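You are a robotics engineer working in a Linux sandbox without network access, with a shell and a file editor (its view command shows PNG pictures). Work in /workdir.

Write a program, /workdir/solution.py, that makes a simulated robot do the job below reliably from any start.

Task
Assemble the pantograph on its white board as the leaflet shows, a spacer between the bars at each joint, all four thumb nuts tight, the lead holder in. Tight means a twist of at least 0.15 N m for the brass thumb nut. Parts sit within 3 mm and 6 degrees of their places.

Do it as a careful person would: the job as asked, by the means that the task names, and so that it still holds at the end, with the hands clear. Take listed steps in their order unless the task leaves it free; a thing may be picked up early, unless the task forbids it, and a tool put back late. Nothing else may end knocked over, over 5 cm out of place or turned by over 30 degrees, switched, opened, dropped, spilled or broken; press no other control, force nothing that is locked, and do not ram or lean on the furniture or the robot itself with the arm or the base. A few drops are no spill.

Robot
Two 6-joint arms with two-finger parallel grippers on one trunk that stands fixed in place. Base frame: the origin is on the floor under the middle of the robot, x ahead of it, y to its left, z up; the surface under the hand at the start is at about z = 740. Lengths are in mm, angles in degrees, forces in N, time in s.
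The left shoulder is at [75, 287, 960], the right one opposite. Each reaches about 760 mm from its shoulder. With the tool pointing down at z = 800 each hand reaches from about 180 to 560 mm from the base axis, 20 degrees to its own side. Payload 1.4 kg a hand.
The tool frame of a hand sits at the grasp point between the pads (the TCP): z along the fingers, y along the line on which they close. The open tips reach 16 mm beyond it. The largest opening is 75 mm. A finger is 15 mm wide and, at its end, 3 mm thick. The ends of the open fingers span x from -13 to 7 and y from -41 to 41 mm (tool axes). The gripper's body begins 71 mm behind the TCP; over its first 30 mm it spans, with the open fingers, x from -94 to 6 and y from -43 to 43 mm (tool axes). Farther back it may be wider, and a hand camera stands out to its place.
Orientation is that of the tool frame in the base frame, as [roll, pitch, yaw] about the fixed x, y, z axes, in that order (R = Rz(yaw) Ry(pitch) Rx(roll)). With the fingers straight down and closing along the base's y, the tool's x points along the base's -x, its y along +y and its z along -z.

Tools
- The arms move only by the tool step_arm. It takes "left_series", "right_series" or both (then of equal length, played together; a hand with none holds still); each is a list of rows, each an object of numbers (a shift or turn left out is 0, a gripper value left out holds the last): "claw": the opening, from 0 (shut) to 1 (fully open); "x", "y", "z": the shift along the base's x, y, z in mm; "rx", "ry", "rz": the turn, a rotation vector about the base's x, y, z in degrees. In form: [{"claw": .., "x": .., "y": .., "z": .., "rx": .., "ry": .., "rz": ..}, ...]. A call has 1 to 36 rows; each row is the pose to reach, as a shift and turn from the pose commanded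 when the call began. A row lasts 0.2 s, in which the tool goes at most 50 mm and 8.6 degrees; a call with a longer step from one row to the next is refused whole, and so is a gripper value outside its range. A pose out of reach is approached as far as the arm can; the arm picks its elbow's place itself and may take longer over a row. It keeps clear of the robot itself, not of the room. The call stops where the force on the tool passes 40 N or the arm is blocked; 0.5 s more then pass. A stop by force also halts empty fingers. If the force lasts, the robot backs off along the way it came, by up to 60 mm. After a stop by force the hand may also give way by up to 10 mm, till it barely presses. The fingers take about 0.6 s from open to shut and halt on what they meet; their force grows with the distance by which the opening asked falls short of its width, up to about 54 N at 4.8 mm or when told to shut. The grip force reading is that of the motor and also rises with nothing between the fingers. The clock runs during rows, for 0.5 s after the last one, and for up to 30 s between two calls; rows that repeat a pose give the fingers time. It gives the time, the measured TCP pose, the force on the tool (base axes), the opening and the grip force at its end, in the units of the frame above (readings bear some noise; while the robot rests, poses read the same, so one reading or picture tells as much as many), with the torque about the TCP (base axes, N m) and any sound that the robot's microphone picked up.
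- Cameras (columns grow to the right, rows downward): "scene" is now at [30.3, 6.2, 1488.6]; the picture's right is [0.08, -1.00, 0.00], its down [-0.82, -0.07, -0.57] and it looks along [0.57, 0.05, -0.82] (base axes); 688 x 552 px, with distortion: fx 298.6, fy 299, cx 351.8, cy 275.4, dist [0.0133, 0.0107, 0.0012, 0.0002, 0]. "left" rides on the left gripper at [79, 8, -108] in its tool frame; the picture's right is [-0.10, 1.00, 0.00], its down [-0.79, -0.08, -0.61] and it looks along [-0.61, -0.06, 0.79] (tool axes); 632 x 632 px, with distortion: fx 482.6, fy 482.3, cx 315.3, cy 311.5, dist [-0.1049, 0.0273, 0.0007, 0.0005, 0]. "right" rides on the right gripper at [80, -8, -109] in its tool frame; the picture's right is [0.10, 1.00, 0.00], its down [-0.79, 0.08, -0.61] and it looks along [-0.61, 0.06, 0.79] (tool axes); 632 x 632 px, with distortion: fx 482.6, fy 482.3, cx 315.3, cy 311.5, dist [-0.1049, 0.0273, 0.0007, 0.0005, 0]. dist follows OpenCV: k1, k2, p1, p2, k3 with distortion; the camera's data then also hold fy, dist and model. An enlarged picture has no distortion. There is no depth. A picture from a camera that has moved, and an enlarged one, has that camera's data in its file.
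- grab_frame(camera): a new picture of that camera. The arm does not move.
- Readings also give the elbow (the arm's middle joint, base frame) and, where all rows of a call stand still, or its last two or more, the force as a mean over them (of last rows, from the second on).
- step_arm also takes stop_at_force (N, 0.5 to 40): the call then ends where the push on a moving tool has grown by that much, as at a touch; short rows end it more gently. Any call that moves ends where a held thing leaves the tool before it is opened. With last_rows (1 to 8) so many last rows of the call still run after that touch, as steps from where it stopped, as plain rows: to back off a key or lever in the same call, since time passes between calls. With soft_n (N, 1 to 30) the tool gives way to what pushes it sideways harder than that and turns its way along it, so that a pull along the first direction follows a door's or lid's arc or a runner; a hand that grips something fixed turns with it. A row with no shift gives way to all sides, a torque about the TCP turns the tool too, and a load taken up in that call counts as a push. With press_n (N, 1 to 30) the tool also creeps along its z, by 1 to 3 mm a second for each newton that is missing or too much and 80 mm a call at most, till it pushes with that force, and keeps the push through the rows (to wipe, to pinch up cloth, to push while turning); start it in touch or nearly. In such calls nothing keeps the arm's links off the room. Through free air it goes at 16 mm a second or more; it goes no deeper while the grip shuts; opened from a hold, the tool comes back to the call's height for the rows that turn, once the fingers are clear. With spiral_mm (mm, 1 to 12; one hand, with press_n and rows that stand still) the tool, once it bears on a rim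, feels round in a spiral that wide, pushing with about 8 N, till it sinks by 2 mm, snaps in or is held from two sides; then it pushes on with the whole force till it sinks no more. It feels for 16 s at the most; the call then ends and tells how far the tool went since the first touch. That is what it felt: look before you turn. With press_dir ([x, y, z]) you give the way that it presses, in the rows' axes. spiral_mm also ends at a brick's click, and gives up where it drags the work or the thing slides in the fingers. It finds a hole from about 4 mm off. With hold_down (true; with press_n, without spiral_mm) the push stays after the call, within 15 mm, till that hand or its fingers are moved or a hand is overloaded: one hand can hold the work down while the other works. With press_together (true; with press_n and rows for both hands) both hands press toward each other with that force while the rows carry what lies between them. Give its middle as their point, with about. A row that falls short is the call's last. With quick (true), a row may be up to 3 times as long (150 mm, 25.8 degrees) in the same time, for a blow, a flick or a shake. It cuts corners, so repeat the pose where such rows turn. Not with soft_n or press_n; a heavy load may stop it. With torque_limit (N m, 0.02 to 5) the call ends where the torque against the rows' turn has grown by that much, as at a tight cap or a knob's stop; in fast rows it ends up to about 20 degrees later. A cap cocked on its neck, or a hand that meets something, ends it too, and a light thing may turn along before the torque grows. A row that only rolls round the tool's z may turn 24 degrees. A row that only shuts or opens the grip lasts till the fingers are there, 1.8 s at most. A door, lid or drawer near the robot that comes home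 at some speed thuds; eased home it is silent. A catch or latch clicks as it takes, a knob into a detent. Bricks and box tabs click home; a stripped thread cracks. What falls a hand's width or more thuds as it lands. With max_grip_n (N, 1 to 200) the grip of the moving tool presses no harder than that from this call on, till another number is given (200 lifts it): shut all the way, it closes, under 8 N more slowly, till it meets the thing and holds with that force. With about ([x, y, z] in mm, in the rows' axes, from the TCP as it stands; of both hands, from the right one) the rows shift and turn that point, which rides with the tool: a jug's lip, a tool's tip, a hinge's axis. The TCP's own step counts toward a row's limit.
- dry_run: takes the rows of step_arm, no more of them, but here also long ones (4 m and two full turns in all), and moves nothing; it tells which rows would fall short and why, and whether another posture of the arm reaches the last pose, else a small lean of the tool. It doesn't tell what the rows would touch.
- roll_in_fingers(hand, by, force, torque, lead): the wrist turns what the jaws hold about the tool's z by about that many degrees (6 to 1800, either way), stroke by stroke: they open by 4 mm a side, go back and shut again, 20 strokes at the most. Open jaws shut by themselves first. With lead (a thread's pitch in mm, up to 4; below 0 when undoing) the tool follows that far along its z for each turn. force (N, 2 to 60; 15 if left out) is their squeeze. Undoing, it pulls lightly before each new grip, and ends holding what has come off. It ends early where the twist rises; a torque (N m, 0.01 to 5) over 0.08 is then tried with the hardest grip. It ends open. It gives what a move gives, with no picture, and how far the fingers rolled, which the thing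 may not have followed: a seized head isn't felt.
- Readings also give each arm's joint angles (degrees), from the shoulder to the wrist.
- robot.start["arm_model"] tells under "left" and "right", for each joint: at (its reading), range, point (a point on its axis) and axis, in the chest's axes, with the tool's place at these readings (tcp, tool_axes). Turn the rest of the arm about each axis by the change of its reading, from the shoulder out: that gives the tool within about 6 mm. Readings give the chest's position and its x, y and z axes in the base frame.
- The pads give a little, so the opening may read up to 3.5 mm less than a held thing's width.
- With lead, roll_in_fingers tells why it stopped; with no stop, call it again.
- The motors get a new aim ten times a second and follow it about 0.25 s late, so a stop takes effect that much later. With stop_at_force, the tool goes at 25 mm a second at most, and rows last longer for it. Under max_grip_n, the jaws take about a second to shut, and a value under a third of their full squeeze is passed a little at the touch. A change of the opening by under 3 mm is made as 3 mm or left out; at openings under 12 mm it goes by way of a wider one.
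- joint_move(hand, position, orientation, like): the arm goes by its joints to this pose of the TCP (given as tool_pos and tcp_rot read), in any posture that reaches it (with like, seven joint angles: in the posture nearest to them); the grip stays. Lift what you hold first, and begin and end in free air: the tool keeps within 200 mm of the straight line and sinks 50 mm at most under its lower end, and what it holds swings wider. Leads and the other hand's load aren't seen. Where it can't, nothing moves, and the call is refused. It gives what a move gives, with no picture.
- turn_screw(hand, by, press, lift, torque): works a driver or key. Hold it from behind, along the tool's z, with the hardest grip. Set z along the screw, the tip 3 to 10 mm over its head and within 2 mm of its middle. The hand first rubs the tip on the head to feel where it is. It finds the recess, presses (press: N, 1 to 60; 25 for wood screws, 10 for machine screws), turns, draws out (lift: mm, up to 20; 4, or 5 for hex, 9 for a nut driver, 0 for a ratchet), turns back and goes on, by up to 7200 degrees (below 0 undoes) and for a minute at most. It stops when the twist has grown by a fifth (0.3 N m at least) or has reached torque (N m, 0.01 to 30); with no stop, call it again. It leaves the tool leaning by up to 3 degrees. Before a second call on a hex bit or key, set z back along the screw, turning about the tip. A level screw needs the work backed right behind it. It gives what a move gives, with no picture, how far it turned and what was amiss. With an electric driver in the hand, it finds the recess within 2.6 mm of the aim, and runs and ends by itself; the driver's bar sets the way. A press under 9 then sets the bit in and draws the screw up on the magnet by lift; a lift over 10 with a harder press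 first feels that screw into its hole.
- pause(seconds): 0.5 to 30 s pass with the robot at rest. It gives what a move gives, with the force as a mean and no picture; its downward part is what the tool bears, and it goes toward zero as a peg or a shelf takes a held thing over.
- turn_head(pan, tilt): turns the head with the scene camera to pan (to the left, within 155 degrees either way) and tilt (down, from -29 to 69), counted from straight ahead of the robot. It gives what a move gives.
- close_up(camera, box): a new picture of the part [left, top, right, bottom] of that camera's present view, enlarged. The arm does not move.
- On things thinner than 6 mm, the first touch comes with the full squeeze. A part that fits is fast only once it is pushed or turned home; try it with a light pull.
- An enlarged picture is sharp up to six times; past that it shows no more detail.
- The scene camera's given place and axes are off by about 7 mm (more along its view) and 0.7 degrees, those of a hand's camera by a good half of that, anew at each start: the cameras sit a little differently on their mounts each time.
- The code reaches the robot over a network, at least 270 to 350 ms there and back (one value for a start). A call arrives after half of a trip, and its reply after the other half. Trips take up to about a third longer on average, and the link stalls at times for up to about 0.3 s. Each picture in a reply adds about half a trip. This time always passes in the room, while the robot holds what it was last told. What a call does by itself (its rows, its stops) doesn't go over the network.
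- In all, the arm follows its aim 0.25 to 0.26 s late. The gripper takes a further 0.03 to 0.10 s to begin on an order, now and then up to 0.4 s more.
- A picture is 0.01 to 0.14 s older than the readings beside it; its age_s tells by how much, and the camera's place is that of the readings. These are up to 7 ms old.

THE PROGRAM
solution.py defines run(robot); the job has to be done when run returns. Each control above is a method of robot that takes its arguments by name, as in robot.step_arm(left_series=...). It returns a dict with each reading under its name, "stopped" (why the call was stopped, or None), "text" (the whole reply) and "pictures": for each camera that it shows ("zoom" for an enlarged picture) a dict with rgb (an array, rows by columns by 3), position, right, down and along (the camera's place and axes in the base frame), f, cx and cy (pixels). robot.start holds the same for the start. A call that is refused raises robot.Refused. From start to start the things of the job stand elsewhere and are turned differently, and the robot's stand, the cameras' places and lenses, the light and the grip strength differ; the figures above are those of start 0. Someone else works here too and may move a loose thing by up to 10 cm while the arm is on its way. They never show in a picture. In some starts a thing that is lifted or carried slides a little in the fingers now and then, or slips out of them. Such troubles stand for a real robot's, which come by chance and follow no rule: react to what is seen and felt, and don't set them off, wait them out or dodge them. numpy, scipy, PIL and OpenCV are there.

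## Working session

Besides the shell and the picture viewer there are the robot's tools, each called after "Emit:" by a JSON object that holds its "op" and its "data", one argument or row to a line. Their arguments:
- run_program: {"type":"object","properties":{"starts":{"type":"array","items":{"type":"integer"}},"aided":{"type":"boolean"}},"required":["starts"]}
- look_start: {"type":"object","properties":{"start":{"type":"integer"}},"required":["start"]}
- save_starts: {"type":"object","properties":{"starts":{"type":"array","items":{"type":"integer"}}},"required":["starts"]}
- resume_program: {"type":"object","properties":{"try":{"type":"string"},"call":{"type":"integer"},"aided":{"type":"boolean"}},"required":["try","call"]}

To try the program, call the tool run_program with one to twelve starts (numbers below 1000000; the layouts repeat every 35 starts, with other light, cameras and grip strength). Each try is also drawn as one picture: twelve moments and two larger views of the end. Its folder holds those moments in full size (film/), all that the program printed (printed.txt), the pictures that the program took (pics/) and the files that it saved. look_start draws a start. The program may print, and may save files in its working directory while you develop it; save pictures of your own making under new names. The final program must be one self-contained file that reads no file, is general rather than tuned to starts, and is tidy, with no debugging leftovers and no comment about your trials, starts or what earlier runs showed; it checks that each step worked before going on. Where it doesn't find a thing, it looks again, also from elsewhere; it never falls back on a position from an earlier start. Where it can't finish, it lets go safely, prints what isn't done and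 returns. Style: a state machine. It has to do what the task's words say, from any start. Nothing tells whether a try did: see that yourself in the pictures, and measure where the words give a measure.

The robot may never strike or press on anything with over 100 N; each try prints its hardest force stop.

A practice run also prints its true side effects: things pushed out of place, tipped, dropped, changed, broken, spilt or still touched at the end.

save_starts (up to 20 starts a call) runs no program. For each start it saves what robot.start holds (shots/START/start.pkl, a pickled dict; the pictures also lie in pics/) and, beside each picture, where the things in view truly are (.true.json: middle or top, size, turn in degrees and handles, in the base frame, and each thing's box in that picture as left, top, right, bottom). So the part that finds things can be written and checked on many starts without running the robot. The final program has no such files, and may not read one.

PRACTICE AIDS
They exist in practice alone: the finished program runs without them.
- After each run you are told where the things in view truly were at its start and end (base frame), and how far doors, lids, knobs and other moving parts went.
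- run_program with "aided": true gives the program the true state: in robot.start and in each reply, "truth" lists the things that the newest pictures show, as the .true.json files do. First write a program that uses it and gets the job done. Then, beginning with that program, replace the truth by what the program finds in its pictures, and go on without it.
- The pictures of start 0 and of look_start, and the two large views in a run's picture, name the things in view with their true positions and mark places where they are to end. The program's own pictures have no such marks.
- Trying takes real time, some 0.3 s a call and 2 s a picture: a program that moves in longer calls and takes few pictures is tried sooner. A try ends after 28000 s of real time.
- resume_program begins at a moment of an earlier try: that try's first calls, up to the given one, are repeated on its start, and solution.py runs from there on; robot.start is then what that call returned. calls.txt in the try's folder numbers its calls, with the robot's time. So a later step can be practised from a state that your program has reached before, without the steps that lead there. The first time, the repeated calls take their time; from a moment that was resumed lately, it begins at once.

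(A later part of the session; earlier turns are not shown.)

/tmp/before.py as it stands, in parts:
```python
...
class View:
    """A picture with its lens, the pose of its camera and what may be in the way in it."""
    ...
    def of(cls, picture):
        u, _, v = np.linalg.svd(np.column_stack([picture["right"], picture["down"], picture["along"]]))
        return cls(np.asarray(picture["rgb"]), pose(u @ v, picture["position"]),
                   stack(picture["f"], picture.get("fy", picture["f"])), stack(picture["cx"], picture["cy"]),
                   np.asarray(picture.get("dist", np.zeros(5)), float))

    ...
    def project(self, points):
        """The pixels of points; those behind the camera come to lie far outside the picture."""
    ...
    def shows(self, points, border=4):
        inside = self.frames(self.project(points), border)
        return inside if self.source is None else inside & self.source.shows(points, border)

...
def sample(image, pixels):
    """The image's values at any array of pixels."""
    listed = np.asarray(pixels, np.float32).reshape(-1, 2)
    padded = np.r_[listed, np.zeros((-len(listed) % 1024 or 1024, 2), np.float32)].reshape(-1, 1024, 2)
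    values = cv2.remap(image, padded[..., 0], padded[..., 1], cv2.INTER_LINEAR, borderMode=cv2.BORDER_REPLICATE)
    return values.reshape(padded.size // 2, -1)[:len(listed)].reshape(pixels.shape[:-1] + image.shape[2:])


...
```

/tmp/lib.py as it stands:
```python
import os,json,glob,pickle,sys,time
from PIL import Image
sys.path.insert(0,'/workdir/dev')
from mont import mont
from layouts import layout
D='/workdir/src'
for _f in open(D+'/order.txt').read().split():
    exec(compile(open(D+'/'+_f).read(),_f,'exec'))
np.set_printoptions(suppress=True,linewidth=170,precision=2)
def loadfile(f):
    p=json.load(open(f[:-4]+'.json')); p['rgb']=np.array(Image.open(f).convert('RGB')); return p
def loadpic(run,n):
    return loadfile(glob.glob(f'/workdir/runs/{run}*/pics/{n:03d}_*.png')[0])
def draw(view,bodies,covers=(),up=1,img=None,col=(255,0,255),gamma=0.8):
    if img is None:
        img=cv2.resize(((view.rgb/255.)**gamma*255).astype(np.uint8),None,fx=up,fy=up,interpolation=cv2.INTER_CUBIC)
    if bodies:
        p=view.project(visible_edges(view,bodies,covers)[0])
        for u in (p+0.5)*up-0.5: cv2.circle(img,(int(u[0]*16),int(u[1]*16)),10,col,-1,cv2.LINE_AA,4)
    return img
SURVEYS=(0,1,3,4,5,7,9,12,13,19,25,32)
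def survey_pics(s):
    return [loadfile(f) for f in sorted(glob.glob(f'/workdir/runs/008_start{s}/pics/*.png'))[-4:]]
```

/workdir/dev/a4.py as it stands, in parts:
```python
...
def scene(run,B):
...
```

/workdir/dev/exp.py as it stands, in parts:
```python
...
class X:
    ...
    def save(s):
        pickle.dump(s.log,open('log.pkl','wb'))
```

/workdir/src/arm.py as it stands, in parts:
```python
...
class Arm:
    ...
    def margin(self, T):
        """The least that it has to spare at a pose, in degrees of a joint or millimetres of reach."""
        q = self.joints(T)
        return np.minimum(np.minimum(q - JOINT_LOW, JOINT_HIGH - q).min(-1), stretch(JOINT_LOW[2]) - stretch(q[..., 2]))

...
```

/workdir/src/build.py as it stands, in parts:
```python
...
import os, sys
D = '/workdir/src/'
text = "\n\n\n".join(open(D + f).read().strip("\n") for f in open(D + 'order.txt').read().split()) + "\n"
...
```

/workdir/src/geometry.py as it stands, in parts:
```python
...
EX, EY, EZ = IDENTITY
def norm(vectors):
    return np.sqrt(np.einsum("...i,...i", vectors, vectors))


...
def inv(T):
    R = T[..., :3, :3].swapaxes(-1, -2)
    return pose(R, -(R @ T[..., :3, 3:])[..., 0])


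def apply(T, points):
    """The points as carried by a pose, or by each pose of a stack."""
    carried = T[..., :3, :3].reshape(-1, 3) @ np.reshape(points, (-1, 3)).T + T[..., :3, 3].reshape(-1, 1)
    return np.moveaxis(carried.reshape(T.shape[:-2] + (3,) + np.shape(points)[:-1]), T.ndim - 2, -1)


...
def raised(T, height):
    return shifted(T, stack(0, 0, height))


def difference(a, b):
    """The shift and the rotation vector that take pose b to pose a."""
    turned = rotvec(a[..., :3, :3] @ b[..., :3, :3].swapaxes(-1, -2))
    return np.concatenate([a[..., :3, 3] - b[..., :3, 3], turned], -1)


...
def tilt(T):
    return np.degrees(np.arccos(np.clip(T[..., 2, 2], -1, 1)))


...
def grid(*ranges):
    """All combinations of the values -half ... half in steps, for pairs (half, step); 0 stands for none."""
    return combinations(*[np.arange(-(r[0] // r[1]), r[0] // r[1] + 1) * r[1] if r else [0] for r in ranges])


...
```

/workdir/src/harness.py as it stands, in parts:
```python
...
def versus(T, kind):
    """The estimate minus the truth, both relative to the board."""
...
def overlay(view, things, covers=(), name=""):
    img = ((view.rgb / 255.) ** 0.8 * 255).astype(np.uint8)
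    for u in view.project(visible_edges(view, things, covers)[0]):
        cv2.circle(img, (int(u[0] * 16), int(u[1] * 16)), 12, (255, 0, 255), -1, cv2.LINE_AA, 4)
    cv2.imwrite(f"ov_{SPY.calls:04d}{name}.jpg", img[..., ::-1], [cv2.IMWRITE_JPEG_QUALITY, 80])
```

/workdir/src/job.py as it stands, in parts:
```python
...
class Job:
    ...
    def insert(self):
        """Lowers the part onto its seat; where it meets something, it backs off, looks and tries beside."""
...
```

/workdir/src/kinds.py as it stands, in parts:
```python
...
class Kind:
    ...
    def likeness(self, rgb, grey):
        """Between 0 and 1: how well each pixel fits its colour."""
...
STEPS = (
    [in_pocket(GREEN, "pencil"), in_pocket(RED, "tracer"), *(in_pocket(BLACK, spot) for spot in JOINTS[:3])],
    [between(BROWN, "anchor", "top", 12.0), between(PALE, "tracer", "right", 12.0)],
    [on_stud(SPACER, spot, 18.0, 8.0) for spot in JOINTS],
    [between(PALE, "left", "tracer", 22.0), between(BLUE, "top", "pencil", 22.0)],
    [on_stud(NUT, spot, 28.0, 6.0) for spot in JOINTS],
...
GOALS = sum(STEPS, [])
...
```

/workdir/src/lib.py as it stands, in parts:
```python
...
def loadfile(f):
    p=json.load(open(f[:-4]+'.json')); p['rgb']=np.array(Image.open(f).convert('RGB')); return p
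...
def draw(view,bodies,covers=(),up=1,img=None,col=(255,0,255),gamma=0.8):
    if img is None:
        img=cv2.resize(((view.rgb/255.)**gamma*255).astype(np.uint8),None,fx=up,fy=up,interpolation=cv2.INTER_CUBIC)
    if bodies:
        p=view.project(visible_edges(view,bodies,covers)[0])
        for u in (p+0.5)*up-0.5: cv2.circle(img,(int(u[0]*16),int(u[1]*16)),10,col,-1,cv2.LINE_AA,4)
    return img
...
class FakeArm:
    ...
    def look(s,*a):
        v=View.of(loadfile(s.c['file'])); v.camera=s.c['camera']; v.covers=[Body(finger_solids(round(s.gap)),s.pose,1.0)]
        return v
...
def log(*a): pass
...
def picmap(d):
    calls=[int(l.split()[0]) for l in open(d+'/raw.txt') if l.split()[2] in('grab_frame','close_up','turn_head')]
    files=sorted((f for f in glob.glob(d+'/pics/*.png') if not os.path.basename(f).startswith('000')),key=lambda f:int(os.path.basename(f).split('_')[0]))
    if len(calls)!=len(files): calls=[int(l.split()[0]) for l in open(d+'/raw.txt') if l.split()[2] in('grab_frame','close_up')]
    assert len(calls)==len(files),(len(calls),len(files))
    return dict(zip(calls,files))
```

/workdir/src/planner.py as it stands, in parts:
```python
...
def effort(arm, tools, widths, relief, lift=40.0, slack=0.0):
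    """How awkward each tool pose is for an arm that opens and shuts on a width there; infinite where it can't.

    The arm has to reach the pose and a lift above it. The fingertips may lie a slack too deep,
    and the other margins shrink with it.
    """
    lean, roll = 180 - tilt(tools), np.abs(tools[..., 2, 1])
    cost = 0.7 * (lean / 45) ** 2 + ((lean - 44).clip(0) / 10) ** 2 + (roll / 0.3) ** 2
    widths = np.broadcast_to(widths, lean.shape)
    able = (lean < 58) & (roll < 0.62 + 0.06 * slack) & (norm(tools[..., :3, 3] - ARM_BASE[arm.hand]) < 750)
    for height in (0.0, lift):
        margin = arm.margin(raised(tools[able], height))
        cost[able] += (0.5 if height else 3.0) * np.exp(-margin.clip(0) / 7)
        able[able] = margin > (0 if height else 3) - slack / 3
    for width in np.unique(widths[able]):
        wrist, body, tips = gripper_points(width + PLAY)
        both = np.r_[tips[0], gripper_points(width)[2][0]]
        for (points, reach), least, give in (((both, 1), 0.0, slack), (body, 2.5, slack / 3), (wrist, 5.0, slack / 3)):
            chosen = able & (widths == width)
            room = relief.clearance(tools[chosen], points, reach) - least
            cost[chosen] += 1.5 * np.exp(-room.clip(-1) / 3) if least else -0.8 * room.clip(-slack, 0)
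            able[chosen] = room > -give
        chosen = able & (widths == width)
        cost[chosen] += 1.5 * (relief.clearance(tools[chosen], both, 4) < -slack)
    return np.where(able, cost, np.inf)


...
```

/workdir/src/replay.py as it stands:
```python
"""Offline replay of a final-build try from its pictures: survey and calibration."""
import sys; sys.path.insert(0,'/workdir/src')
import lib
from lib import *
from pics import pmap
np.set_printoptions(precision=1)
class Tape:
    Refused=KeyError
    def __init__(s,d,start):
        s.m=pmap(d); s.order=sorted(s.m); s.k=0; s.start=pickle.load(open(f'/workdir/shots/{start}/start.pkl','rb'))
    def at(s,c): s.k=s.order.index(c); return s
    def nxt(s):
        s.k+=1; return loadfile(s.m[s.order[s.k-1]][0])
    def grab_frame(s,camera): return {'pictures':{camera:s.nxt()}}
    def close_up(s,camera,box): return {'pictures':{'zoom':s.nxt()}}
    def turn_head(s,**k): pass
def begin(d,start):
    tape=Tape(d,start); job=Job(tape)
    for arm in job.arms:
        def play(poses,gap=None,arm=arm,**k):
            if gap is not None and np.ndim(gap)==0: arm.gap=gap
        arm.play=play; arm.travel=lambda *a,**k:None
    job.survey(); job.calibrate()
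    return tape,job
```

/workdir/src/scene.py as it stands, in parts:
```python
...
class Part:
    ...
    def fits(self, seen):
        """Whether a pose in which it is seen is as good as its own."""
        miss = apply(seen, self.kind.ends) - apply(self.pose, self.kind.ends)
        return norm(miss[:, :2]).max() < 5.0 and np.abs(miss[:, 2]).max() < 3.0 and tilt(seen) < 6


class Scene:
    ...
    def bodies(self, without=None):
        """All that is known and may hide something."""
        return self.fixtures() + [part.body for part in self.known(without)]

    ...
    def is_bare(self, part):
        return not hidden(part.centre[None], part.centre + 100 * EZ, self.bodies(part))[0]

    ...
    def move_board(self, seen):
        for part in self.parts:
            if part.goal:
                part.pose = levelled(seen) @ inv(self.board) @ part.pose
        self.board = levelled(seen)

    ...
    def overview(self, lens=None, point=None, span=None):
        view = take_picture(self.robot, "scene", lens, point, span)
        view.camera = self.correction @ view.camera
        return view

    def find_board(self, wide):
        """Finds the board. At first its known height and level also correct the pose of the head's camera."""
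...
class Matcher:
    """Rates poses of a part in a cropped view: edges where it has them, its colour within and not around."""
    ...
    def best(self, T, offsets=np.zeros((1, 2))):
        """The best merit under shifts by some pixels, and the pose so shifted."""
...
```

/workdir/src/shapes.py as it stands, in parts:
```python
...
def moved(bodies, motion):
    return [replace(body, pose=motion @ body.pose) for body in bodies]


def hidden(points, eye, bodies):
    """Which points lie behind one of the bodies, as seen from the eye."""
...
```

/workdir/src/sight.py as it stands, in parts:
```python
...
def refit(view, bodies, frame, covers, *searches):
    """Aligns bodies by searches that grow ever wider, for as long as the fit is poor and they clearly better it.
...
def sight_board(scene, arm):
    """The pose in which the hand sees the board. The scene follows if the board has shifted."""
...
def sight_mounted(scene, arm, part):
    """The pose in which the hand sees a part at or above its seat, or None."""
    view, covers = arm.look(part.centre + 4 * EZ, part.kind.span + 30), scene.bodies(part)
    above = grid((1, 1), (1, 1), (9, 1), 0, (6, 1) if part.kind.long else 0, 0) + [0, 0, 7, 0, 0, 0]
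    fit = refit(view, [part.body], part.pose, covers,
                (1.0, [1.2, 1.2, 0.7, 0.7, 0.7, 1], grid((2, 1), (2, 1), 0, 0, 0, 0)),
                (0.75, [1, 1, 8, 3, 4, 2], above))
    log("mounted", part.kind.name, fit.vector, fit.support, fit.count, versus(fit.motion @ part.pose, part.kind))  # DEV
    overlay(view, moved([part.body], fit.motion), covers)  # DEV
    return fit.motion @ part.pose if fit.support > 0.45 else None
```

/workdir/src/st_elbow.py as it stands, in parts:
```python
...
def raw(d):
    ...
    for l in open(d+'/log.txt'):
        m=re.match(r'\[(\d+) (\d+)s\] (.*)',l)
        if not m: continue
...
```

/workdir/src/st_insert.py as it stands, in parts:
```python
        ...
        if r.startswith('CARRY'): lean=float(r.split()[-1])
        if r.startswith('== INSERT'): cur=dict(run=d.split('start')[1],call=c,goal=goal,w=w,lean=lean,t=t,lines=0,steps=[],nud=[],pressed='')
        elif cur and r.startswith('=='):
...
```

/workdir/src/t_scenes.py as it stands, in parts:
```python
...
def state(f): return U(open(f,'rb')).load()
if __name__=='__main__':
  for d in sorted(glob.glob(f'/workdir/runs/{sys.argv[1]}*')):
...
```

View /tmp/m.png

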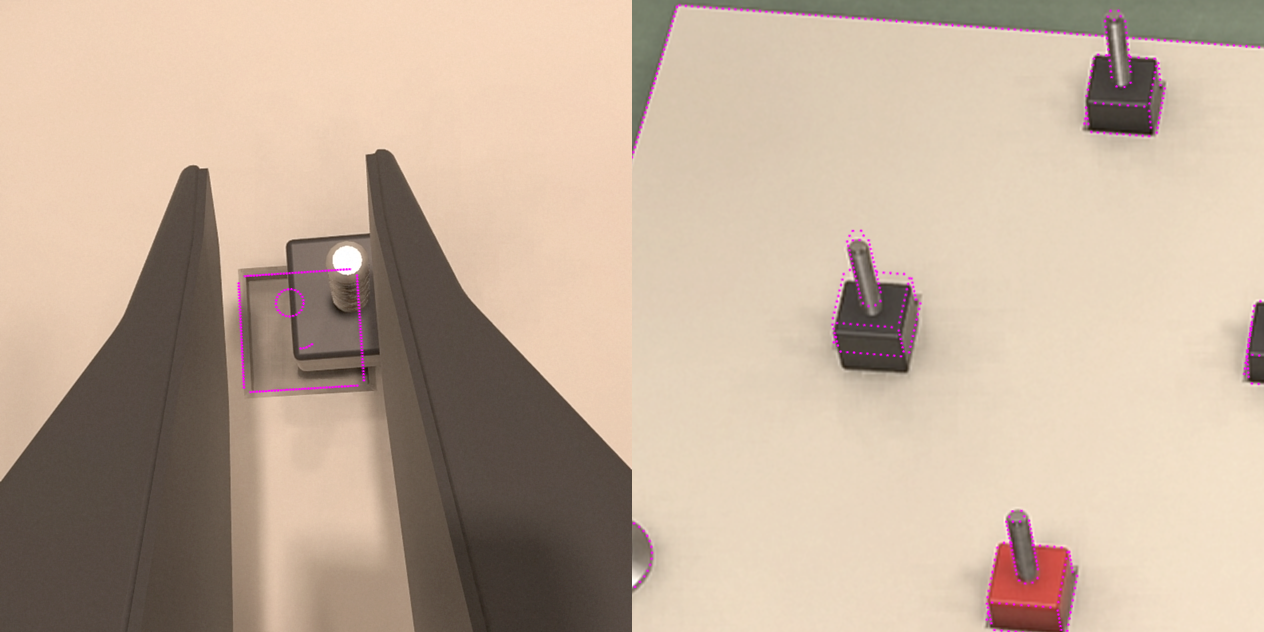

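```bash
cd /workdir; cat > src/st_check.py <<'E'
"""Replays all checks of mounted parts: support, offset, colour."""
import sys,re; sys.path.insert(0,'/workdir/src')
import lib
from lib import *
from t_scenes import state
np.set_printoptions(precision=1)
class R:
    def close_up(s,**k): return {'pictures':{'zoom':s.pic}}
rows=[]
for d in sorted(sum((glob.glob(f'/workdir/runs/{a}') for a in sys.argv[1:]),[])):
    pics=picmap(d); L=open(d+'/log.txt').read()
    for f in sorted(glob.glob(d+'/state_*_CHECK.pkl')):
        c=int(f.split('_')[-2]); job=state(f); arm=job.arm; arm.robot=R(); part=job.part if hasattr(job,'part') and job.part else job.route.part; sc=job.scene
        arm.robot.pic=loadfile(pics[c+1]); got=[]
        lib.log=lambda *a: got.append(a)
        seen=sight_mounted(sc,arm,part)
        view=arm.look(part.centre,50); T=part.pose if seen is None else seen
        pts=apply(T,part.kind.core); ok=view.shows(pts)&~hidden(pts,view.eye,[*sc.bodies(part),*view.covers])
        like=part.kind.likeness(sample(view.rgb,view.project(pts[ok])),sc.greys[arm.hand]).mean() if ok.any() else -1
        m=[a for a in got if a[0]=='mounted'][0]; miss=apply(T,part.kind.ends)-apply(part.pose,part.kind.ends)
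        tr=re.search(r'\[%d \d+s\] mounted.*truth \[\S+, \S+, (\S+)\] tilt (\d+)'%(c+1),L)
        rows.append((d[-11:],c,part.kind.name,round(m[3],2),m[4],round(norm(miss[:,:2]).max(),1),round(miss[np.abs(miss[:,2]).argmax(),2],1),round(float(like),2),int(ok.sum()),round(180-tilt(arm.pose)),tr and tr[1],tr and tr[2]))
pickle.dump(rows,open(f'/tmp/check_{sys.argv[1][:3]}.pkl','wb'))
E
(python3 src/st_check.py '027_*' & python3 src/st_check.py '031_*'; wait); python3 - <<'E'
import pickle,numpy as np
rows=sum((pickle.load(open(f'/tmp/check_{a}.pkl','rb')) for a in ('027','031')),[])
np.set_printoptions(suppress=True,precision=2,linewidth=200)
for k in sorted({r[2] for r in rows}):
    a=np.array([r[3:9] for r in rows if r[2]==k],float)
    print(k,len(a),'support',np.percentile(a[:,0],[0,5,25,50]),'lat',np.percentile(a[:,2],[50,90,100]),'z',np.percentile(a[:,3],[0,50,100]),'like',np.percentile(a[:,4],[0,5,25,50]),'n',a[:,5].min())
for r in rows:
    if r[3]<0.7 or r[5]>3 or abs(r[6])>2.5 or r[7]<0.25: print(r)
E
```

```text
black pivot 73 support [0.32 0.6  0.69 0.75] lat [0.8  1.66 2.8 ] z [-0.6  0.   3.7] like [0.1  0.14 0.66 0.73] n 45.0
green pencil socket 24 support [0.73 0.8  0.82 0.88] lat [0.55 1.3  1.5 ] z [-0.3  0.1  0.5] like [0.4  0.41 0.44 0.51] n 45.0
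lead holder 24 support [0.69 0.75 0.79 0.81] lat [0.65 0.9  1.6 ] z [-0.6 -0.2  0.2] like [0.79 0.85 0.92 0.94] n 45.0
long blue bar 24 support [0.9  0.92 0.96 0.97] lat [0.7  1.37 2.4 ] z [-0.4  0.3  0.8] like [0.17 0.4  0.53 0.66] n 9.0
long brown bar 24 support [0.92 0.93 0.96 0.97] lat [0.9  1.57 2.5 ] z [-0.2   0.25  0.5 ] like [0.83 0.86 0.88 0.9 ] n 39.0
red tracer pivot 24 support [0.5  0.6  0.67 0.69] lat [0.9  1.77 2.3 ] z [-0.3  0.   0.3] like [0.63 0.68 0.72 0.79] n 45.0
short pale bar 48 support [0.95 0.95 0.96 0.97] lat [0.7  1.19 2.4 ] z [-0.5  0.1  0.7] like [0.42 0.65 0.85 0.94] n 45.0
spacer 96 support [0.88 0.9  0.92 0.95] lat [1.1  2.05 2.5 ] z [0.1 0.6 1.1] like [0.   0.   0.   0.07] n 27.0
thumb nut 96 support [0.69 0.88 0.91 0.92] lat [0.95 1.65 2.7 ] z [0.3 1.2 2.2] like [0.25 0.4  0.79 0.86] n 42.0
('027_start70', 122, 'red tracer pivot', 0.69, 348, np.float64(1.7), np.float64(0.3), 0.87, 45, 35, '773.0', '0')
('027_start70', 409, 'spacer', 0.95, 212, np.float64(0.7), np.float64(0.5), 0.01, 33, 40, '776.0', '0')
('027_start70', 434, 'spacer', 0.96, 214, np.float64(0.4), np.float64(0.6), 0.0, 33, 44, '776.0', '0')
('027_start70', 464, 'spacer', 0.96, 205, np.float64(0.9), np.float64(0.3), 0.0, 30, 40, '776.0', '0')
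('027_start70', 484, 'spacer', 0.93, 207, np.float64(0.9), np.float64(0.3), 0.0, 33, 35, '776.0', '0')
('027_start74', 109, 'red tracer pivot', 0.5, 349, np.float64(1.0), np.float64(0.3), 0.85, 45, 40, '773.0', '0')
('027_start74', 189, 'black pivot', 0.49, 344, np.float64(0.9), np.float64(0.0), 0.56, 45, 52, '773.0', '0')
('027_start74', 212, 'black pivot', 0.6, 347, np.float64(0.7), np.float64(0.1), 0.68, 45, 40, '773.0', '0')
('027_start74', 302, 'spacer', 0.98, 201, np.float64(1.1), np.float64(0.9), 0.0, 33, 44, '776.0', '0')
('027_start74', 324, 'spacer', 0.96, 212, np.float64(0.2), np.float64(0.1), 0.0, 33, 48, '776.0', '0')
('027_start74', 348, 'spacer', 0.96, 199, np.float64(1.6), np.float64(0.4), 0.01, 30, 35, '776.0', '0')
('027_start74', 372, 'spacer', 0.96, 201, np.float64(1.3), np.float64(0.4), 0.11, 30, 28, '776.0', '0')
('027_start76', 203, 'black pivot', 0.66, 345, np.float64(0.7), np.float64(-0.2), 0.88, 45, 20, '773.0', '0')
('027_start76', 286, 'spacer', 0.95, 207, np.float64(1.9), np.float64(0.7), 0.11, 33, 28, '776.0', '0')
('027_start76', 311, 'spacer', 0.96, 205, np.float64(1.3), np.float64(0.6), 0.0, 33, 35, '776.0', '0')
('027_start76', 340, 'spacer', 0.94, 202, np.float64(1.1), np.float64(0.6), 0.09, 30, 20, '776.0', '0')
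('027_start76', 364, 'spacer', 0.98, 201, np.float64(1.8), np.float64(0.7), 0.13, 36, 10, '776.0', '0')
('027_start78', 316, 'spacer', 0.93, 214, np.float64(0.4), np.float64(0.6), 0.0, 27, 35, '776.0', '0')
('027_start78', 337, 'spacer', 0.94, 211, np.float64(0.5), np.float64(0.5), 0.14, 30, 20, '776.0', '0')
('027_start78', 365, 'spacer', 0.92, 199, np.float64(1.1), np.float64(0.7), 0.0, 33, 0, '776.0', '0')
('027_start79', 154, 'black pivot', 0.64, 347, np.float64(1.0), np.float64(0.5), 0.66, 45, 51, '773.0', '0')
('027_start79', 191, 'black pivot', 0.96, 136, np.float64(0.7), np.float64(3.5), 0.21, 45, 47, '773.0', '0')
('027_start79', 230, 'black pivot', 0.96, 138, np.float64(2.0), np.float64(3.2), 0.16, 45, 47, '773.0', '0')
('027_start79', 321, 'spacer', 0.95, 207, np.float64(0.8), np.float64(0.5), 0.0, 33, 48, '776.0', '0')
('027_start79', 347, 'spacer', 0.88, 202, np.float64(1.0), np.float64(0.5), 0.0, 30, 40, '776.0', '0')
('027_start83', 105, 'red tracer pivot', 0.68, 347, np.float64(1.2), np.float64(0.2), 0.83, 45, 35, '773.0', '0')
('027_start83', 303, 'spacer', 0.95, 213, np.float64(0.3), np.float64(1.0), 0.0, 33, 40, '776.0', '0')
('027_start83', 326, 'spacer', 0.94, 212, np.float64(0.6), np.float64(0.6), 0.0, 33, 40, '776.0', '0')
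('027_start83', 352, 'spacer', 0.92, 203, np.float64(1.6), np.float64(0.3), 0.01, 36, 40, '776.0', '0')
('027_start83', 374, 'spacer', 0.92, 200, np.float64(1.8), np.float64(0.3), 0.02, 30, 35, '776.0', '0')
('027_start84', 105, 'red tracer pivot', 0.63, 345, np.float64(1.6), np.float64(-0.1), 0.8, 45, 28, '773.0', '0')
('027_start84', 181, 'black pivot', 0.68, 152, np.float64(1.1), np.float64(0.0), 0.1, 45, 47, '773.0', '0')
('027_start84', 383, 'spacer', 0.89, 213, np.float64(0.1), np.float64(0.7), 0.01, 27, 35, '776.0', '0')
('027_start84', 426, 'spacer', 0.93, 205, np.float64(0.9), np.float64(0.9), 0.04, 30, 29, '776.0', '0')
('027_start84', 514, 'long blue bar', 0.92, 605, np.float64(0.3), np.float64(-0.4), 0.17, 9, 28, '781.0', '0')
('027_start85', 284, 'spacer', 0.99, 198, np.float64(1.9), np.float64(0.4), 0.07, 33, 35, '776.0', '0')
('027_start85', 305, 'spacer', 0.95, 202, np.float64(2.3), np.float64(0.4), 0.02, 36, 28, '776.0', '0')
('027_start85', 349, 'spacer', 0.97, 210, np.float64(0.4), np.float64(0.3), 0.07, 30, 1, '776.0', '0')
('027_start86', 105, 'red tracer pivot', 0.66, 345, np.float64(0.9), np.float64(-0.1), 0.72, 45, 20, '773.0', '0')
('027_start86', 132, 'black pivot', 0.67, 346, np.float64(0.3), np.float64(0.0), 0.79, 45, 40, '773.0', '0')
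('027_start86', 280, 'spacer', 0.92, 197, np.float64(2.1), np.float64(0.2), 0.0, 30, 40, '776.0', '0')
('027_start86', 308, 'spacer', 0.97, 208, np.float64(0.7), np.float64(0.4), 0.08, 30, 28, '776.0', '0')
('027_start88', 182, 'black pivot', 0.99, 133, np.float64(1.3), np.float64(0.4), 0.14, 45, 42, '773.0', '0')
('027_start88', 271, 'spacer', 0.98, 202, np.float64(1.0), np.float64(0.4), 0.03, 33, 40, '776.0', '0')
('027_start88', 295, 'spacer', 0.9, 203, np.float64(2.4), np.float64(0.8), 0.0, 36, 40, '776.0', '0')
('027_start88', 355, 'spacer', 0.95, 197, np.float64(1.3), np.float64(0.5), 0.09, 30, 20, '776.0', '0')
('027_start90', 302, 'spacer', 0.92, 213, np.float64(0.5), np.float64(0.7), 0.05, 33, 36, '776.0', '0')
('027_start90', 324, 'spacer', 0.98, 199, np.float64(1.9), np.float64(0.5), 0.0, 30, 29, '776.0', '0')
('027_start90', 372, 'spacer', 0.92, 202, np.float64(1.3), np.float64(0.3), 0.07, 36, 0, '776.0', '0')
('027_start97', 131, 'red tracer pivot', 0.61, 346, np.float64(0.3), np.float64(-0.1), 0.84, 45, 35, '773.0', '0')
('027_start97', 296, 'black pivot', 0.67, 343, np.float64(0.7), np.float64(-0.4), 0.7, 45, 44, '773.0', '0')
('027_start97', 335, 'black pivot', 0.89, 169, np.float64(0.4), np.float64(0.3), 0.13, 45, 43, '773.0', '0')
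('027_start97', 480, 'spacer', 0.96, 212, np.float64(0.7), np.float64(0.6), 0.2, 36, 35, '776.0', '0')
('027_start97', 506, 'spacer', 0.92, 208, np.float64(1.0), np.float64(0.4), 0.0, 33, 40, '776.0', '0')
('027_start97', 974, 'lead holder', 0.69, 118, np.float64(0.5), np.float64(0.1), 0.95, 45, 28, '801.0', '0')
('031_start22', 109, 'red tracer pivot', 0.67, 346, np.float64(1.8), np.float64(0.2), 0.84, 45, 35, '773.0', '0')
('031_start22', 325, 'spacer', 0.88, 204, np.float64(1.5), np.float64(0.8), 0.0, 30, 35, '776.0', '0')
('031_start24', 108, 'red tracer pivot', 0.67, 344, np.float64(0.6), np.float64(-0.0), 0.81, 45, 30, '773.0', '0')
('031_start24', 172, 'black pivot', 0.66, 345, np.float64(0.4), np.float64(-0.0), 0.83, 45, 35, '773.0', '0')
('031_start24', 263, 'spacer', 0.99, 208, np.float64(1.5), np.float64(0.5), 0.09, 33, 28, '776.0', '0')
('031_start24', 285, 'spacer', 0.91, 200, np.float64(1.4), np.float64(0.7), 0.0, 30, 35, '776.0', '0')
('031_start24', 312, 'spacer', 0.95, 212, np.float64(0.5), np.float64(0.8), 0.0, 30, 35, '776.0', '0')
('031_start24', 341, 'spacer', 0.89, 201, np.float64(1.6), np.float64(0.8), 0.03, 30, 29, '776.0', '0')
('031_start28', 128, 'black pivot', 0.67, 344, np.float64(0.9), np.float64(-0.2), 0.83, 45, 20, '773.0', '0')
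('031_start28', 150, 'black pivot', 0.32, 141, np.float64(0.0), np.float64(0.0), 0.76, 45, 29, '777.0', '30')
('031_start28', 206, 'black pivot', 0.96, 136, np.float64(1.2), np.float64(3.7), 0.53, 45, 47, '773.0', '0')
('031_start28', 319, 'spacer', 0.98, 196, np.float64(1.2), np.float64(0.4), 0.12, 27, 10, '776.0', '0')
('031_start28', 340, 'spacer', 0.95, 209, np.float64(0.5), np.float64(0.4), 0.08, 27, 0, '776.0', '0')
('031_start28', 362, 'spacer', 0.95, 199, np.float64(1.0), np.float64(0.6), 0.05, 27, 1, '776.0', '0')
('031_start29', 112, 'red tracer pivot', 0.6, 346, np.float64(1.1), np.float64(0.0), 0.83, 45, 28, '773.0', '0')
('031_start29', 136, 'black pivot', 0.66, 324, np.float64(0.2), np.float64(-0.2), 0.73, 45, 35, '773.0', '0')
('031_start29', 159, 'black pivot', 0.69, 347, np.float64(0.6), np.float64(-0.0), 0.66, 45, 45, '773.0', '0')
('031_start29', 186, 'black pivot', 0.67, 345, np.float64(0.3), np.float64(-0.0), 0.81, 45, 28, '773.0', '0')
('031_start29', 291, 'spacer', 0.91, 210, np.float64(1.7), np.float64(0.4), 0.01, 36, 35, '776.0', '0')
('031_start29', 338, 'spacer', 0.93, 201, np.float64(1.8), np.float64(0.6), 0.0, 30, 29, '776.0', '0')
('031_start30', 138, 'red tracer pivot', 0.69, 346, np.float64(0.9), np.float64(-0.1), 0.77, 45, 42, '773.0', '0')
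('031_start30', 161, 'black pivot', 0.69, 347, np.float64(1.2), np.float64(0.1), 0.77, 45, 40, '773.0', '0')
('031_start30', 184, 'black pivot', 0.6, 345, np.float64(0.6), np.float64(-0.0), 0.77, 45, 40, '773.0', '0')
('031_start30', 320, 'spacer', 0.95, 200, np.float64(1.7), np.float64(0.9), 0.0, 33, 40, '776.0', '0')
('031_start30', 366, 'spacer', 0.92, 201, np.float64(1.3), np.float64(0.6), 0.01, 27, 22, '776.0', '0')
('031_start33', 159, 'black pivot', 0.69, 346, np.float64(0.5), np.float64(0.1), 0.54, 45, 52, '773.0', '0')
('031_start33', 287, 'spacer', 0.97, 200, np.float64(1.3), np.float64(1.0), 0.1, 33, 28, '776.0', '0')
('031_start33', 310, 'spacer', 0.96, 208, np.float64(1.2), np.float64(0.2), 0.0, 30, 35, '776.0', '0')
('031_start33', 333, 'spacer', 0.94, 202, np.float64(2.0), np.float64(0.8), 0.05, 36, 35, '776.0', '0')
('031_start33', 357, 'spacer', 0.98, 212, np.float64(0.5), np.float64(0.7), 0.09, 30, 28, '776.0', '0')
('031_start34', 151, 'black pivot', 0.65, 345, np.float64(1.2), np.float64(-0.1), 0.78, 45, 35, '773.0', '0')
('031_start34', 204, 'black pivot', 0.74, 141, np.float64(0.5), np.float64(0.1), 0.12, 45, 47, '773.0', '0')
('031_start34', 298, 'spacer', 0.9, 204, np.float64(2.1), np.float64(0.7), 0.0, 33, 44, '776.0', '0')
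('031_start34', 328, 'spacer', 0.91, 212, np.float64(0.5), np.float64(0.5), 0.01, 30, 35, '776.0', '0')
('031_start36', 108, 'red tracer pivot', 0.67, 344, np.float64(0.7), np.float64(-0.0), 0.76, 45, 1, '773.0', '0')
('031_start36', 304, 'spacer', 0.93, 200, np.float64(1.8), np.float64(0.8), 0.01, 33, 35, '776.0', '0')
('031_start36', 328, 'spacer', 0.93, 202, np.float64(2.5), np.float64(0.7), 0.07, 36, 20, '776.0', '0')
('031_start36', 351, 'spacer', 0.95, 208, np.float64(0.6), np.float64(1.0), 0.01, 33, 1, '776.0', '0')
('031_start38', 158, 'black pivot', 0.47, 345, np.float64(0.5), np.float64(0.1), 0.59, 45, 48, '773.0', '0')
('031_start38', 311, 'spacer', 0.92, 204, np.float64(2.1), np.float64(0.3), 0.0, 33, 35, '776.0', '0')
('031_start38', 340, 'spacer', 0.98, 202, np.float64(2.4), np.float64(0.8), 0.05, 36, 28, '776.0', '0')
('031_start38', 366, 'spacer', 0.92, 201, np.float64(1.3), np.float64(0.7), 0.0, 27, 28, '776.0', '0')
('031_start40', 127, 'black pivot', 0.69, 348, np.float64(0.9), np.float64(0.3), 0.74, 45, 40, '773.0', '0')
('031_start40', 188, 'black pivot', 0.69, 327, np.float64(1.4), np.float64(0.5), 0.8, 45, 53, '773.0', '0')
('031_start40', 276, 'spacer', 0.95, 201, np.float64(1.3), np.float64(0.7), 0.01, 33, 35, '776.0', '0')
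('031_start40', 298, 'spacer', 0.96, 203, np.float64(0.8), np.float64(0.4), 0.01, 30, 28, '776.0', '0')
('031_start40', 348, 'spacer', 0.92, 198, np.float64(1.2), np.float64(0.7), 0.0, 30, 0, '776.0', '0')
('031_start42', 109, 'red tracer pivot', 0.68, 344, np.float64(2.3), np.float64(0.0), 0.75, 45, 20, '773.0', '0')
('031_start42', 345, 'spacer', 0.94, 209, np.float64(2.1), np.float64(0.2), 0.2, 30, 20, '776.0', '0')
('031_start42', 366, 'spacer', 0.95, 201, np.float64(1.4), np.float64(0.9), 0.0, 27, 21, '776.0', '0')
('031_start45', 132, 'black pivot', 0.6, 347, np.float64(1.9), np.float64(0.0), 0.75, 45, 28, '773.0', '0')
('031_start45', 193, 'black pivot', 0.91, 131, np.float64(1.7), np.float64(0.3), 0.12, 45, 47, '773.0', '0')
('031_start45', 503, 'thumb nut', 0.69, 289, np.float64(1.8), np.float64(1.6), 0.76, 45, 12, '790.0', '0')
```

```bash
cd /workdir; cat > src/st_stretch.py <<'E'
import sys,glob,re
sys.path.insert(0,'/workdir/src')
from st_elbow import *
np.set_printoptions(suppress=True,precision=1,linewidth=200)
rows=[]; F=[]
for d in sorted(sum((glob.glob(f'/workdir/runs/{a}_start*') for a in sys.argv[1:]),[])):
    try: R=raw(d)
    except Exception as e: continue
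    F+=[(r[2][2],norm(r[3])) for r in R.values()]
    looks=0
    for l in open(d+'/log.txt'):
        m=re.match(r'\[(\d+) (\d+)s\] (.*)',l)
        if not m: continue
        c,r=int(m[1]),m[3].strip()
        if r.startswith('FETCH'): name=r[6:20]
        if r.startswith('== INSERT'): looks=0
        if r.startswith('line'): looks+=1
        if r.startswith('pressed'):
            v=np.array(r[r.index('[')+1:r.index(']')].split(),float)
            rows.append((R[c][2][2],looks,norm(v[:2]),norm(R[c][3]),d[-11:],c,name))
a=np.array([r[:4] for r in rows]); F=np.array(F)
for lo,hi in ((20,32),(32,38),(38,44),(44,50),(50,60),(60,75),(75,180)):
    s=a[(a[:,0]>=lo)&(a[:,0]<hi)]; f=F[(F[:,0]>=lo)&(F[:,0]<hi),1]
    print(lo,hi,'inserts',len(s),*(('looks',s[:,1].mean().round(1),'lat',np.percentile(s[:,2],[50,90,100]),'F',np.percentile(s[:,3],[50,100])) if len(s) else ()),'| all calls',len(f),np.percentile(f,[50,90,99,100]))
for r in rows:
    if r[0]<42 or r[2]>3.2: print(np.round(r[:4],1),*r[4:])
E
python3 src/st_stretch.py 022 027 031
```

```text
20 32 inserts 0 | all calls 34 [3.3 5.6 7.5 7.6]
32 38 inserts 4 looks 3.8 lat [2.1 2.4 2.4] F [4.4 8.3] | all calls 144 [3.2 6.  7.9 8.3]
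38 44 inserts 4 looks 3.2 lat [1.1 1.7 2. ] F [5.2 5.6] | all calls 537 [ 3.   6.8  9.4 11.2]
44 50 inserts 16 looks 4.6 lat [1.4 2.6 3.5] F [2.7 6.8] | all calls 1263 [ 3.2  7.2  9.7 12.1]
50 60 inserts 112 looks 4.8 lat [1.2 2.1 3.6] F [3.9 8.5] | all calls 3379 [ 2.8  6.6  8.8 11.9]
60 75 inserts 130 looks 4.2 lat [1.  2.1 3.6] F [ 3.1 12.1] | all calls 2508 [ 1.8  4.4  7.2 12.1]
75 180 inserts 167 looks 3.8 lat [1.1 2.3 4.9] F [ 4.8 20.4] | all calls 4802 [ 1.5  4.6  8.7 20.4]
[85.5 10.   3.7  2.2] 027_start70 99 green pencil s
[98.3  4.   4.2 10.2] 027_start70 889 lead holder in
[44.7  3.   3.5  3.3] 027_start74 186 black pivot in
[96.   3.   3.7 10.2] 027_start74 879 lead holder in
[58.   4.   3.6  3.6] 027_start78 126 black pivot in
[60.5  6.   3.6  3.1] 027_start78 362 spacer on the 
[57.7  3.   3.6  6.5] 027_start78 656 thumb nut on t
[41.   3.   1.1  5.1] 027_start79 498 thumb nut on t
[37.4  4.   1.6  1.2] 027_start84 124 black pivot in
[111.5   5.    3.3  12.9] 027_start86 757 lead holder in
[42.   3.   2.   5.3] 027_start88 124 black pivot in
[96.3  9.   3.8  2.4] 027_start97 128 red tracer piv
[105.7   6.    4.9   9.6] 027_start97 971 lead holder in
[58.8  4.   3.6  2.3] 031_start22 106 red tracer piv
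[37.2  3.   2.4  4.5] 031_start28 147 black pivot in
[96.4  3.   3.8  1.2] 031_start28 359 spacer on the 
[36.9  4.   2.2  8.3] 031_start33 156 black pivot in
[37.3  4.   2.1  4.3] 031_start38 155 black pivot in
[41.9  4.   0.6  5.6] 031_start45 402 long blue bar 
```

```bash
cd /workdir; python3 - <<'E'
def sub(f,*pairs):
    p='/workdir/src/'+f; s=open(p).read()
    for a,b in pairs:
        assert s.count(a)==1,(f,a,s.count(a))
        s=s.replace(a,b)
    open(p,'w').write(s)
sub('planner.py',("""        margin = arm.margin(raised(tools[able], height))
        cost[able] += (0.5 if height else 3.0) * np.exp(-margin.clip(0) / 7)
""","""        margin = arm.margin(raised(tools[able], height))
        cost[able] += (0.15 if height else 1.0) * (3 * np.exp(-margin.clip(0) / 7) + 40 * np.exp(-margin.clip(0) / 3))
"""))
sub('sight.py',('''    """The pose in which the hand sees a part at or above its seat, or None."""
    view, covers = arm.look(part.centre + 4 * EZ, part.kind.span + 30), scene.bodies(part)
    above = grid((1, 1), (1, 1), (9, 1), 0, (6, 1) if part.kind.long else 0, 0) + [0, 0, 7, 0, 0, 0]
    fit = refit(view, [part.body], part.pose, covers,
                (1.0, [1.2, 1.2, 0.7, 0.7, 0.7, 1], grid((2, 1), (2, 1), 0, 0, 0, 0)),
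                (0.75, [1, 1, 8, 3, 4, 2], above))
    log("mounted", part.kind.name, fit.vector, fit.support, fit.count, versus(fit.motion @ part.pose, part.kind))  # DEV
    overlay(view, moved([part.body], fit.motion), covers)  # DEV
    return fit.motion @ part.pose if fit.support > 0.45 else None''',
'''    """The pose on the board in which the hand sees a part at, above or beside its seat, or None."""
    error = sight_board(scene, arm) @ inv(scene.board)
    view, covers = arm.look(part.centre + 4 * EZ, part.kind.span + 40), scene.bodies(part)
    view.camera = inv(error) @ view.camera
    aside, rocks = ((1, 1), (6, 1)) if part.kind.long else ((10, 1), 0)
    fit = refit(view, [part.body], part.pose, covers,
                (1.0, [1.2, 1.2, 0.7, 0.7, 0.7, 1], grid((2, 1), (2, 1), 0, 0, 0, 0)),
                (0.75, [aside[0], aside[0], 8, 3, 4, 2], grid(aside, aside, (9, 1), 0, rocks, 0) + [0, 0, 7, 0, 0, 0]))
    log("mounted", part.kind.name, fit.vector, fit.support, fit.count, versus(fit.motion @ part.pose, part.kind))  # DEV
    overlay(view, moved([part.body], fit.motion), covers)  # DEV
    return fit.motion @ part.pose if fit.support > 0.45 else None'''))
E
cat > /tmp/q.py <<'E'
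import sys; sys.path.insert(0,'/workdir/src')
from replay import *
tape,job=begin('/workdir/runs/034_start105',105)
sc=job.scene; arm=job.arms[0]
lib.log=lambda *a: print(*[round(v,2) if isinstance(v,float) else v for v in a])
P=sc.parts
for p,g in zip(P[:3],GOALS[:3]): p.goal=g; p.pose=sc.board@g.seat
P[3].pose=None; P[4].pose=None
arm.gap=4.5
for c in (232,234,236,238,240,242):
    tape.at(c); sight_board(sc,arm)
part=P[3]; part.goal=GOALS[3]; part.pose=sc.board@part.goal.seat; arm.gap=18
ims=[]
lib.sight_board=lambda s,a:s.board
lib.overlay=lambda v,b,c=(),**k: ims.append(draw(v,b,c))
tape.at(250); seen=sight_mounted(sc,arm,part); print(difference(seen,part.pose),part.fits(seen))
Image.fromarray(np.hstack(ims)).save('/tmp/m.png')
E
python3 /tmp/q.py | tail -4
sed -i 's/^rows=\[\]/rows=[]; lib.sight_board=lambda s,a:s.board/' src/st_check.py
(python3 src/st_check.py '027_*' & python3 src/st_check.py '031_*'; wait); python3 - <<'E'
import pickle,numpy as np
rows=sum((pickle.load(open(f'/tmp/check_{a}.pkl','rb')) for a in ('027','031')),[])
for r in rows:
    if r[3]<0.55 or r[5]>2.6 or abs(r[6])>2.2: print(*r)
E
```

```text
    search 1.0 0.52 174 [ 1.5  1.9 -0.2 -0.1  0.2  0. ]
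    search 0.75 0.89 117 [-6.9 -4.  -0.4 -0.2 -0.   0.6]
mounted black pivot [-6.9 -4.  -0.4 -0.2 -0.   0.6] 0.89 117 
[-7.3 -3.3 -0.4 -0.2 -0.   0.6] False
027_start74 109 red tracer pivot 0.84 335 4.3 -2.0 0.86 45 40 773.0 0
027_start74 189 black pivot 0.49 344 0.9 0.0 0.56 45 52 773.0 0
027_start74 212 black pivot 0.85 337 3.4 -1.8 0.66 45 40 773.0 0
027_start76 150 black pivot 0.78 350 2.8 0.5 0.63 45 40 773.0 0
027_start79 154 black pivot 0.85 343 3.0 -0.3 0.66 45 51 773.0 0
027_start79 191 black pivot 0.96 136 0.7 3.6 0.21 45 47 773.0 0
027_start79 230 black pivot 0.96 137 2.1 3.1 0.16 45 47 773.0 0
031_start28 150 black pivot 0.48 137 4.2 -3.8 0.69 45 29 777.0 30
031_start28 206 black pivot 0.96 136 1.2 3.7 0.53 45 47 773.0 0
031_start29 628 thumb nut 0.99 298 2.7 1.3 0.74 45 28 790.0 0
031_start45 132 black pivot 0.79 335 3.1 -1.9 0.76 45 28 773.0 0
```

```bash
cd /workdir; cat > src/st_survey.py <<'E'
"""Replays surveys with mounted blocks: how far the head sees each from its seat."""
import sys,re; sys.path.insert(0,'/workdir/src')
import lib
from lib import *
from t_scenes import state
class R:
    def __init__(s,files): s.f=files
    def grab_frame(s,camera): return {'pictures':{camera:loadfile(s.f.pop(0))}}
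    def close_up(s,**k): return {'pictures':{'zoom':loadfile(s.f.pop(0))}}
def report(sc,files,tag):
    sc.robot=R(files); wide=sc.overview(); board=sc.find_board(wide); sc.move_board(board)
    v=View.of(loadfile(first)); v.camera=sc.correction@v.camera
    views=[sc.overview(wide,board[:3,3],560) for _ in range(3)]
    out=[]
    for part in sc.parts:
        if part.goal in STEPS[0] and sc.is_bare(part):
            res=[]
            for vs in ([v],views):
                m,T=max((Matcher(x,sc.greys['scene'],part.kind,part.centre,1.8,sc.bodies(part)).best(part.pose,grid((12,1),(12,1))) for x in vs if x.shows(part.centre)),key=lambda r:r[0])
                res.append(f'{m:.2f}/{norm((T-part.pose)[:3,3]):.1f}')
            out.append(part.kind.name[:3]+' '+','.join(res))
    print(tag,*out,flush=True)
if __name__=='__main__':
  for d in sorted(sum((glob.glob(f'/workdir/runs/{a}') for a in sys.argv[1:]),[])):
    pics=picmap(d)
    for f in sorted(glob.glob(d+'/state_*_SURVEY.pkl')):
        c=int(f.split('_')[-2]); job=state(f); sc=job.scene
        if not any(p.goal in STEPS[0] and sc.is_bare(p) for p in sc.parts): continue
        files=[pics[k] for k in sorted(pics) if k>c][:5]; first=files[1]
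        report(sc,files,f'{d[-11:]} {c}')
E
(python3 src/st_survey.py '027_*' > /tmp/a.txt 2>&1 & python3 src/st_survey.py '031_*' > /tmp/b.txt 2>&1; wait); cat /tmp/a.txt /tmp/b.txt
```

```text
027_start70 319 gre 0.80/0.9,0.80/0.9 red 0.86/0.7,0.85/0.7 bla 0.83/1.5,0.82/0.9 bla 0.86/0.9,0.85/1.5 bla 0.88/0.0,0.86/2.1
027_start70 485 gre 0.80/0.9,0.80/0.9
027_start74 213 gre 0.81/0.0,0.80/0.7 red 0.88/0.7,0.87/0.7 bla 0.85/1.0,0.85/1.5 bla 0.89/1.4,0.88/1.4 bla 0.89/1.4,0.89/0.9
027_start74 373 gre 0.81/0.0,0.79/0.7
027_start76 204 gre 0.79/0.8,0.79/0.8 red 0.85/0.6,0.85/0.6 bla 0.87/0.7,0.86/0.7 bla 0.86/0.9,0.87/0.6 bla 0.84/0.9,0.87/1.5
027_start76 365 gre 0.78/0.8,0.80/0.8
027_start78 205 gre 0.77/0.8,0.78/0.8 red 0.83/0.6,0.83/0.6 bla 0.86/0.8,0.87/0.6 bla 0.87/0.0,0.87/0.6 bla 0.86/0.9,0.85/1.5
027_start78 366 gre 0.77/0.6,0.79/0.8
027_start79 234 gre 0.77/0.0,0.75/0.7 red 0.85/0.9,0.83/0.7 bla 0.90/1.5,0.89/1.5 bla 0.85/1.4,0.86/1.5 bla 0.82/1.5,0.79/1.5
027_start79 402 gre 0.77/0.0,0.77/0.8
027_start83 214 gre 0.78/0.7,0.78/0.9 red 0.87/0.7,0.85/0.7 bla 0.85/0.0,0.86/1.4 bla 0.82/1.5,0.82/1.0 bla 0.86/1.4,0.86/1.4
027_start83 375 gre 0.78/0.7,0.78/0.9
027_start84 194 gre 0.79/0.6,0.81/0.6 red 0.85/0.0,0.86/0.0 bla 0.86/0.7,0.86/0.7 bla 0.86/1.4,0.85/1.4
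027_start84 252 gre 0.78/0.6,0.81/0.6 red 0.85/0.0,0.86/0.0 bla 0.88/0.7,0.89/0.7 bla 0.86/0.7,0.86/0.7 bla 0.86/1.4,0.85/1.4
027_start84 331 gre 0.78/0.6,0.78/0.6
027_start84 427 gre 0.78/0.6,0.78/0.6
027_start84 476 gre 0.78/0.6,0.78/0.6
027_start85 193 gre 0.78/0.0,0.77/0.0 red 0.85/0.0,0.84/0.6 bla 0.86/0.9,0.88/0.9 bla 0.90/0.8,0.88/2.0 bla 0.85/1.4,0.82/2.2
027_start85 350 gre 0.78/0.0,0.76/0.6
027_start86 189 gre 0.79/0.8,0.80/0.8 red 0.88/0.6,0.85/0.8 bla 0.87/1.4,0.88/1.4 bla 0.82/0.9,0.83/2.1 bla 0.89/0.7,0.88/0.7
027_start86 361 gre 0.78/0.8,0.80/0.8
027_start88 183 gre 0.78/0.6,0.77/0.8 red 0.86/0.6,0.85/0.6 bla 0.83/1.4,0.83/0.9 bla 0.87/1.4,0.85/1.4 bla 0.84/1.4,0.81/1.4
027_start88 302 gre 0.78/0.0,0.78/0.8
027_start88 356 gre 0.78/0.0,0.78/0.8
027_start90 211 gre 0.76/0.6,0.77/0.6 red 0.82/0.6,0.82/0.6 bla 0.82/0.6,0.81/0.6 bla 0.86/0.9,0.85/1.4 bla 0.85/0.6,0.84/0.8
027_start90 373 gre 0.76/0.6,0.77/0.6
027_start97 268 gre 0.80/0.6,0.80/0.6 red 0.84/0.6,0.84/0.6
027_start97 391 gre 0.80/0.6,0.80/0.6 red 0.84/0.6,0.83/0.8 bla 0.85/1.4,0.84/1.3 bla 0.84/1.4,0.82/1.4 bla 0.89/0.8,0.89/0.8
027_start97 560 gre 0.79/0.8,0.80/0.8
031_start22 171 gre 0.77/0.9,0.78/0.9 red 0.86/0.6,0.84/0.6 bla 0.88/0.7,0.89/0.7 bla 0.85/1.4,0.85/1.4 bla 0.87/1.3,0.87/0.7
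031_start22 326 gre 0.76/0.6,0.79/0.9
031_start24 173 gre 0.79/0.6,0.79/0.6 red 0.87/0.6,0.85/0.6 bla 0.85/0.6,0.83/0.8 bla 0.83/1.4,0.82/0.7 bla 0.86/0.6,0.84/0.6
031_start24 342 gre 0.79/0.0,0.79/0.6
031_start24 383 gre 0.79/0.6,0.79/0.6
031_start24 538 gre 0.78/0.6,0.78/0.0
031_start24 548 gre 0.78/0.6,0.78/0.0
031_start28 154 gre 0.73/0.6,0.71/0.6 red 0.77/0.0,0.76/0.6 bla 0.83/0.7,0.83/0.7
031_start28 210 gre 0.73/0.6,0.70/0.6 red 0.77/0.0,0.77/0.6 bla 0.83/0.8,0.82/0.8 bla 0.85/0.6,0.82/0.6 bla 0.84/0.7,0.83/0.7
031_start28 363 gre 0.72/0.8,0.70/0.6
031_start29 187 gre 0.78/0.6,0.79/0.6 red 0.86/0.6,0.86/0.6 bla 0.85/0.7,0.85/0.7 bla 0.85/1.4,0.83/0.7 bla 0.82/0.9,0.80/1.4
031_start29 339 gre 0.78/0.6,0.78/0.6
031_start30 209 gre 0.76/0.6,0.76/0.6 red 0.84/0.6,0.85/0.6 bla 0.86/0.8,0.88/0.8 bla 0.86/1.4,0.84/1.4 bla 0.87/0.6,0.85/0.8
031_start30 367 gre 0.76/0.6,0.76/0.6
031_start33 200 gre 0.79/0.6,0.80/0.6 red 0.86/0.6,0.84/0.6 bla 0.88/0.0,0.86/0.7 bla 0.83/1.4,0.82/1.4 bla 0.88/0.8,0.86/0.8
031_start33 358 gre 0.79/0.0,0.79/0.9
031_start34 159 gre 0.80/0.6,0.79/0.6 red 0.88/0.6,0.88/0.8 bla 0.89/1.4,0.87/0.9 bla 0.84/1.4,0.82/1.4
031_start34 205 gre 0.80/0.6,0.79/0.6 red 0.88/0.6,0.88/0.8 bla 0.89/1.4,0.88/0.7 bla 0.87/1.4,0.85/1.4 bla 0.84/0.0,0.82/1.4
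031_start34 381 gre 0.79/0.6,0.79/0.8
031_start36 192 gre 0.74/0.6,0.74/0.0 red 0.80/0.6,0.80/0.6 bla 0.85/1.3,0.85/1.4 bla 0.86/0.0,0.83/0.6 bla 0.86/0.6,0.84/0.6
031_start36 352 gre 0.74/0.6,0.74/0.0
031_start38 199 gre 0.79/0.6,0.77/0.9 red 0.85/0.6,0.84/0.6 bla 0.88/1.3,0.88/0.7 bla 0.87/1.3,0.87/0.7 bla 0.83/1.4,0.82/1.4
031_start38 367 gre 0.79/0.6,0.76/0.9
031_start40 189 gre 0.79/0.0,0.78/0.6 red 0.86/0.6,0.87/0.6 bla 0.87/0.7,0.84/0.9 bla 0.87/0.8,0.87/0.8 bla 0.85/0.0,0.83/1.4
031_start40 349 gre 0.80/0.0,0.78/0.0
031_start42 213 gre 0.74/0.0,0.77/0.0 red 0.84/0.6,0.84/0.6 bla 0.86/0.6,0.86/0.0 bla 0.84/1.3,0.81/1.3 bla 0.85/0.0,0.83/0.0
031_start42 367 gre 0.74/0.0,0.76/0.0
031_start45 194 gre 0.75/0.0,0.75/0.0 red 0.81/0.0,0.81/0.0 bla 0.86/0.8,0.84/0.8 bla 0.82/1.3,0.80/0.7 bla 0.85/0.6,0.84/0.6
031_start45 344 gre 0.74/0.0,0.74/0.6
```

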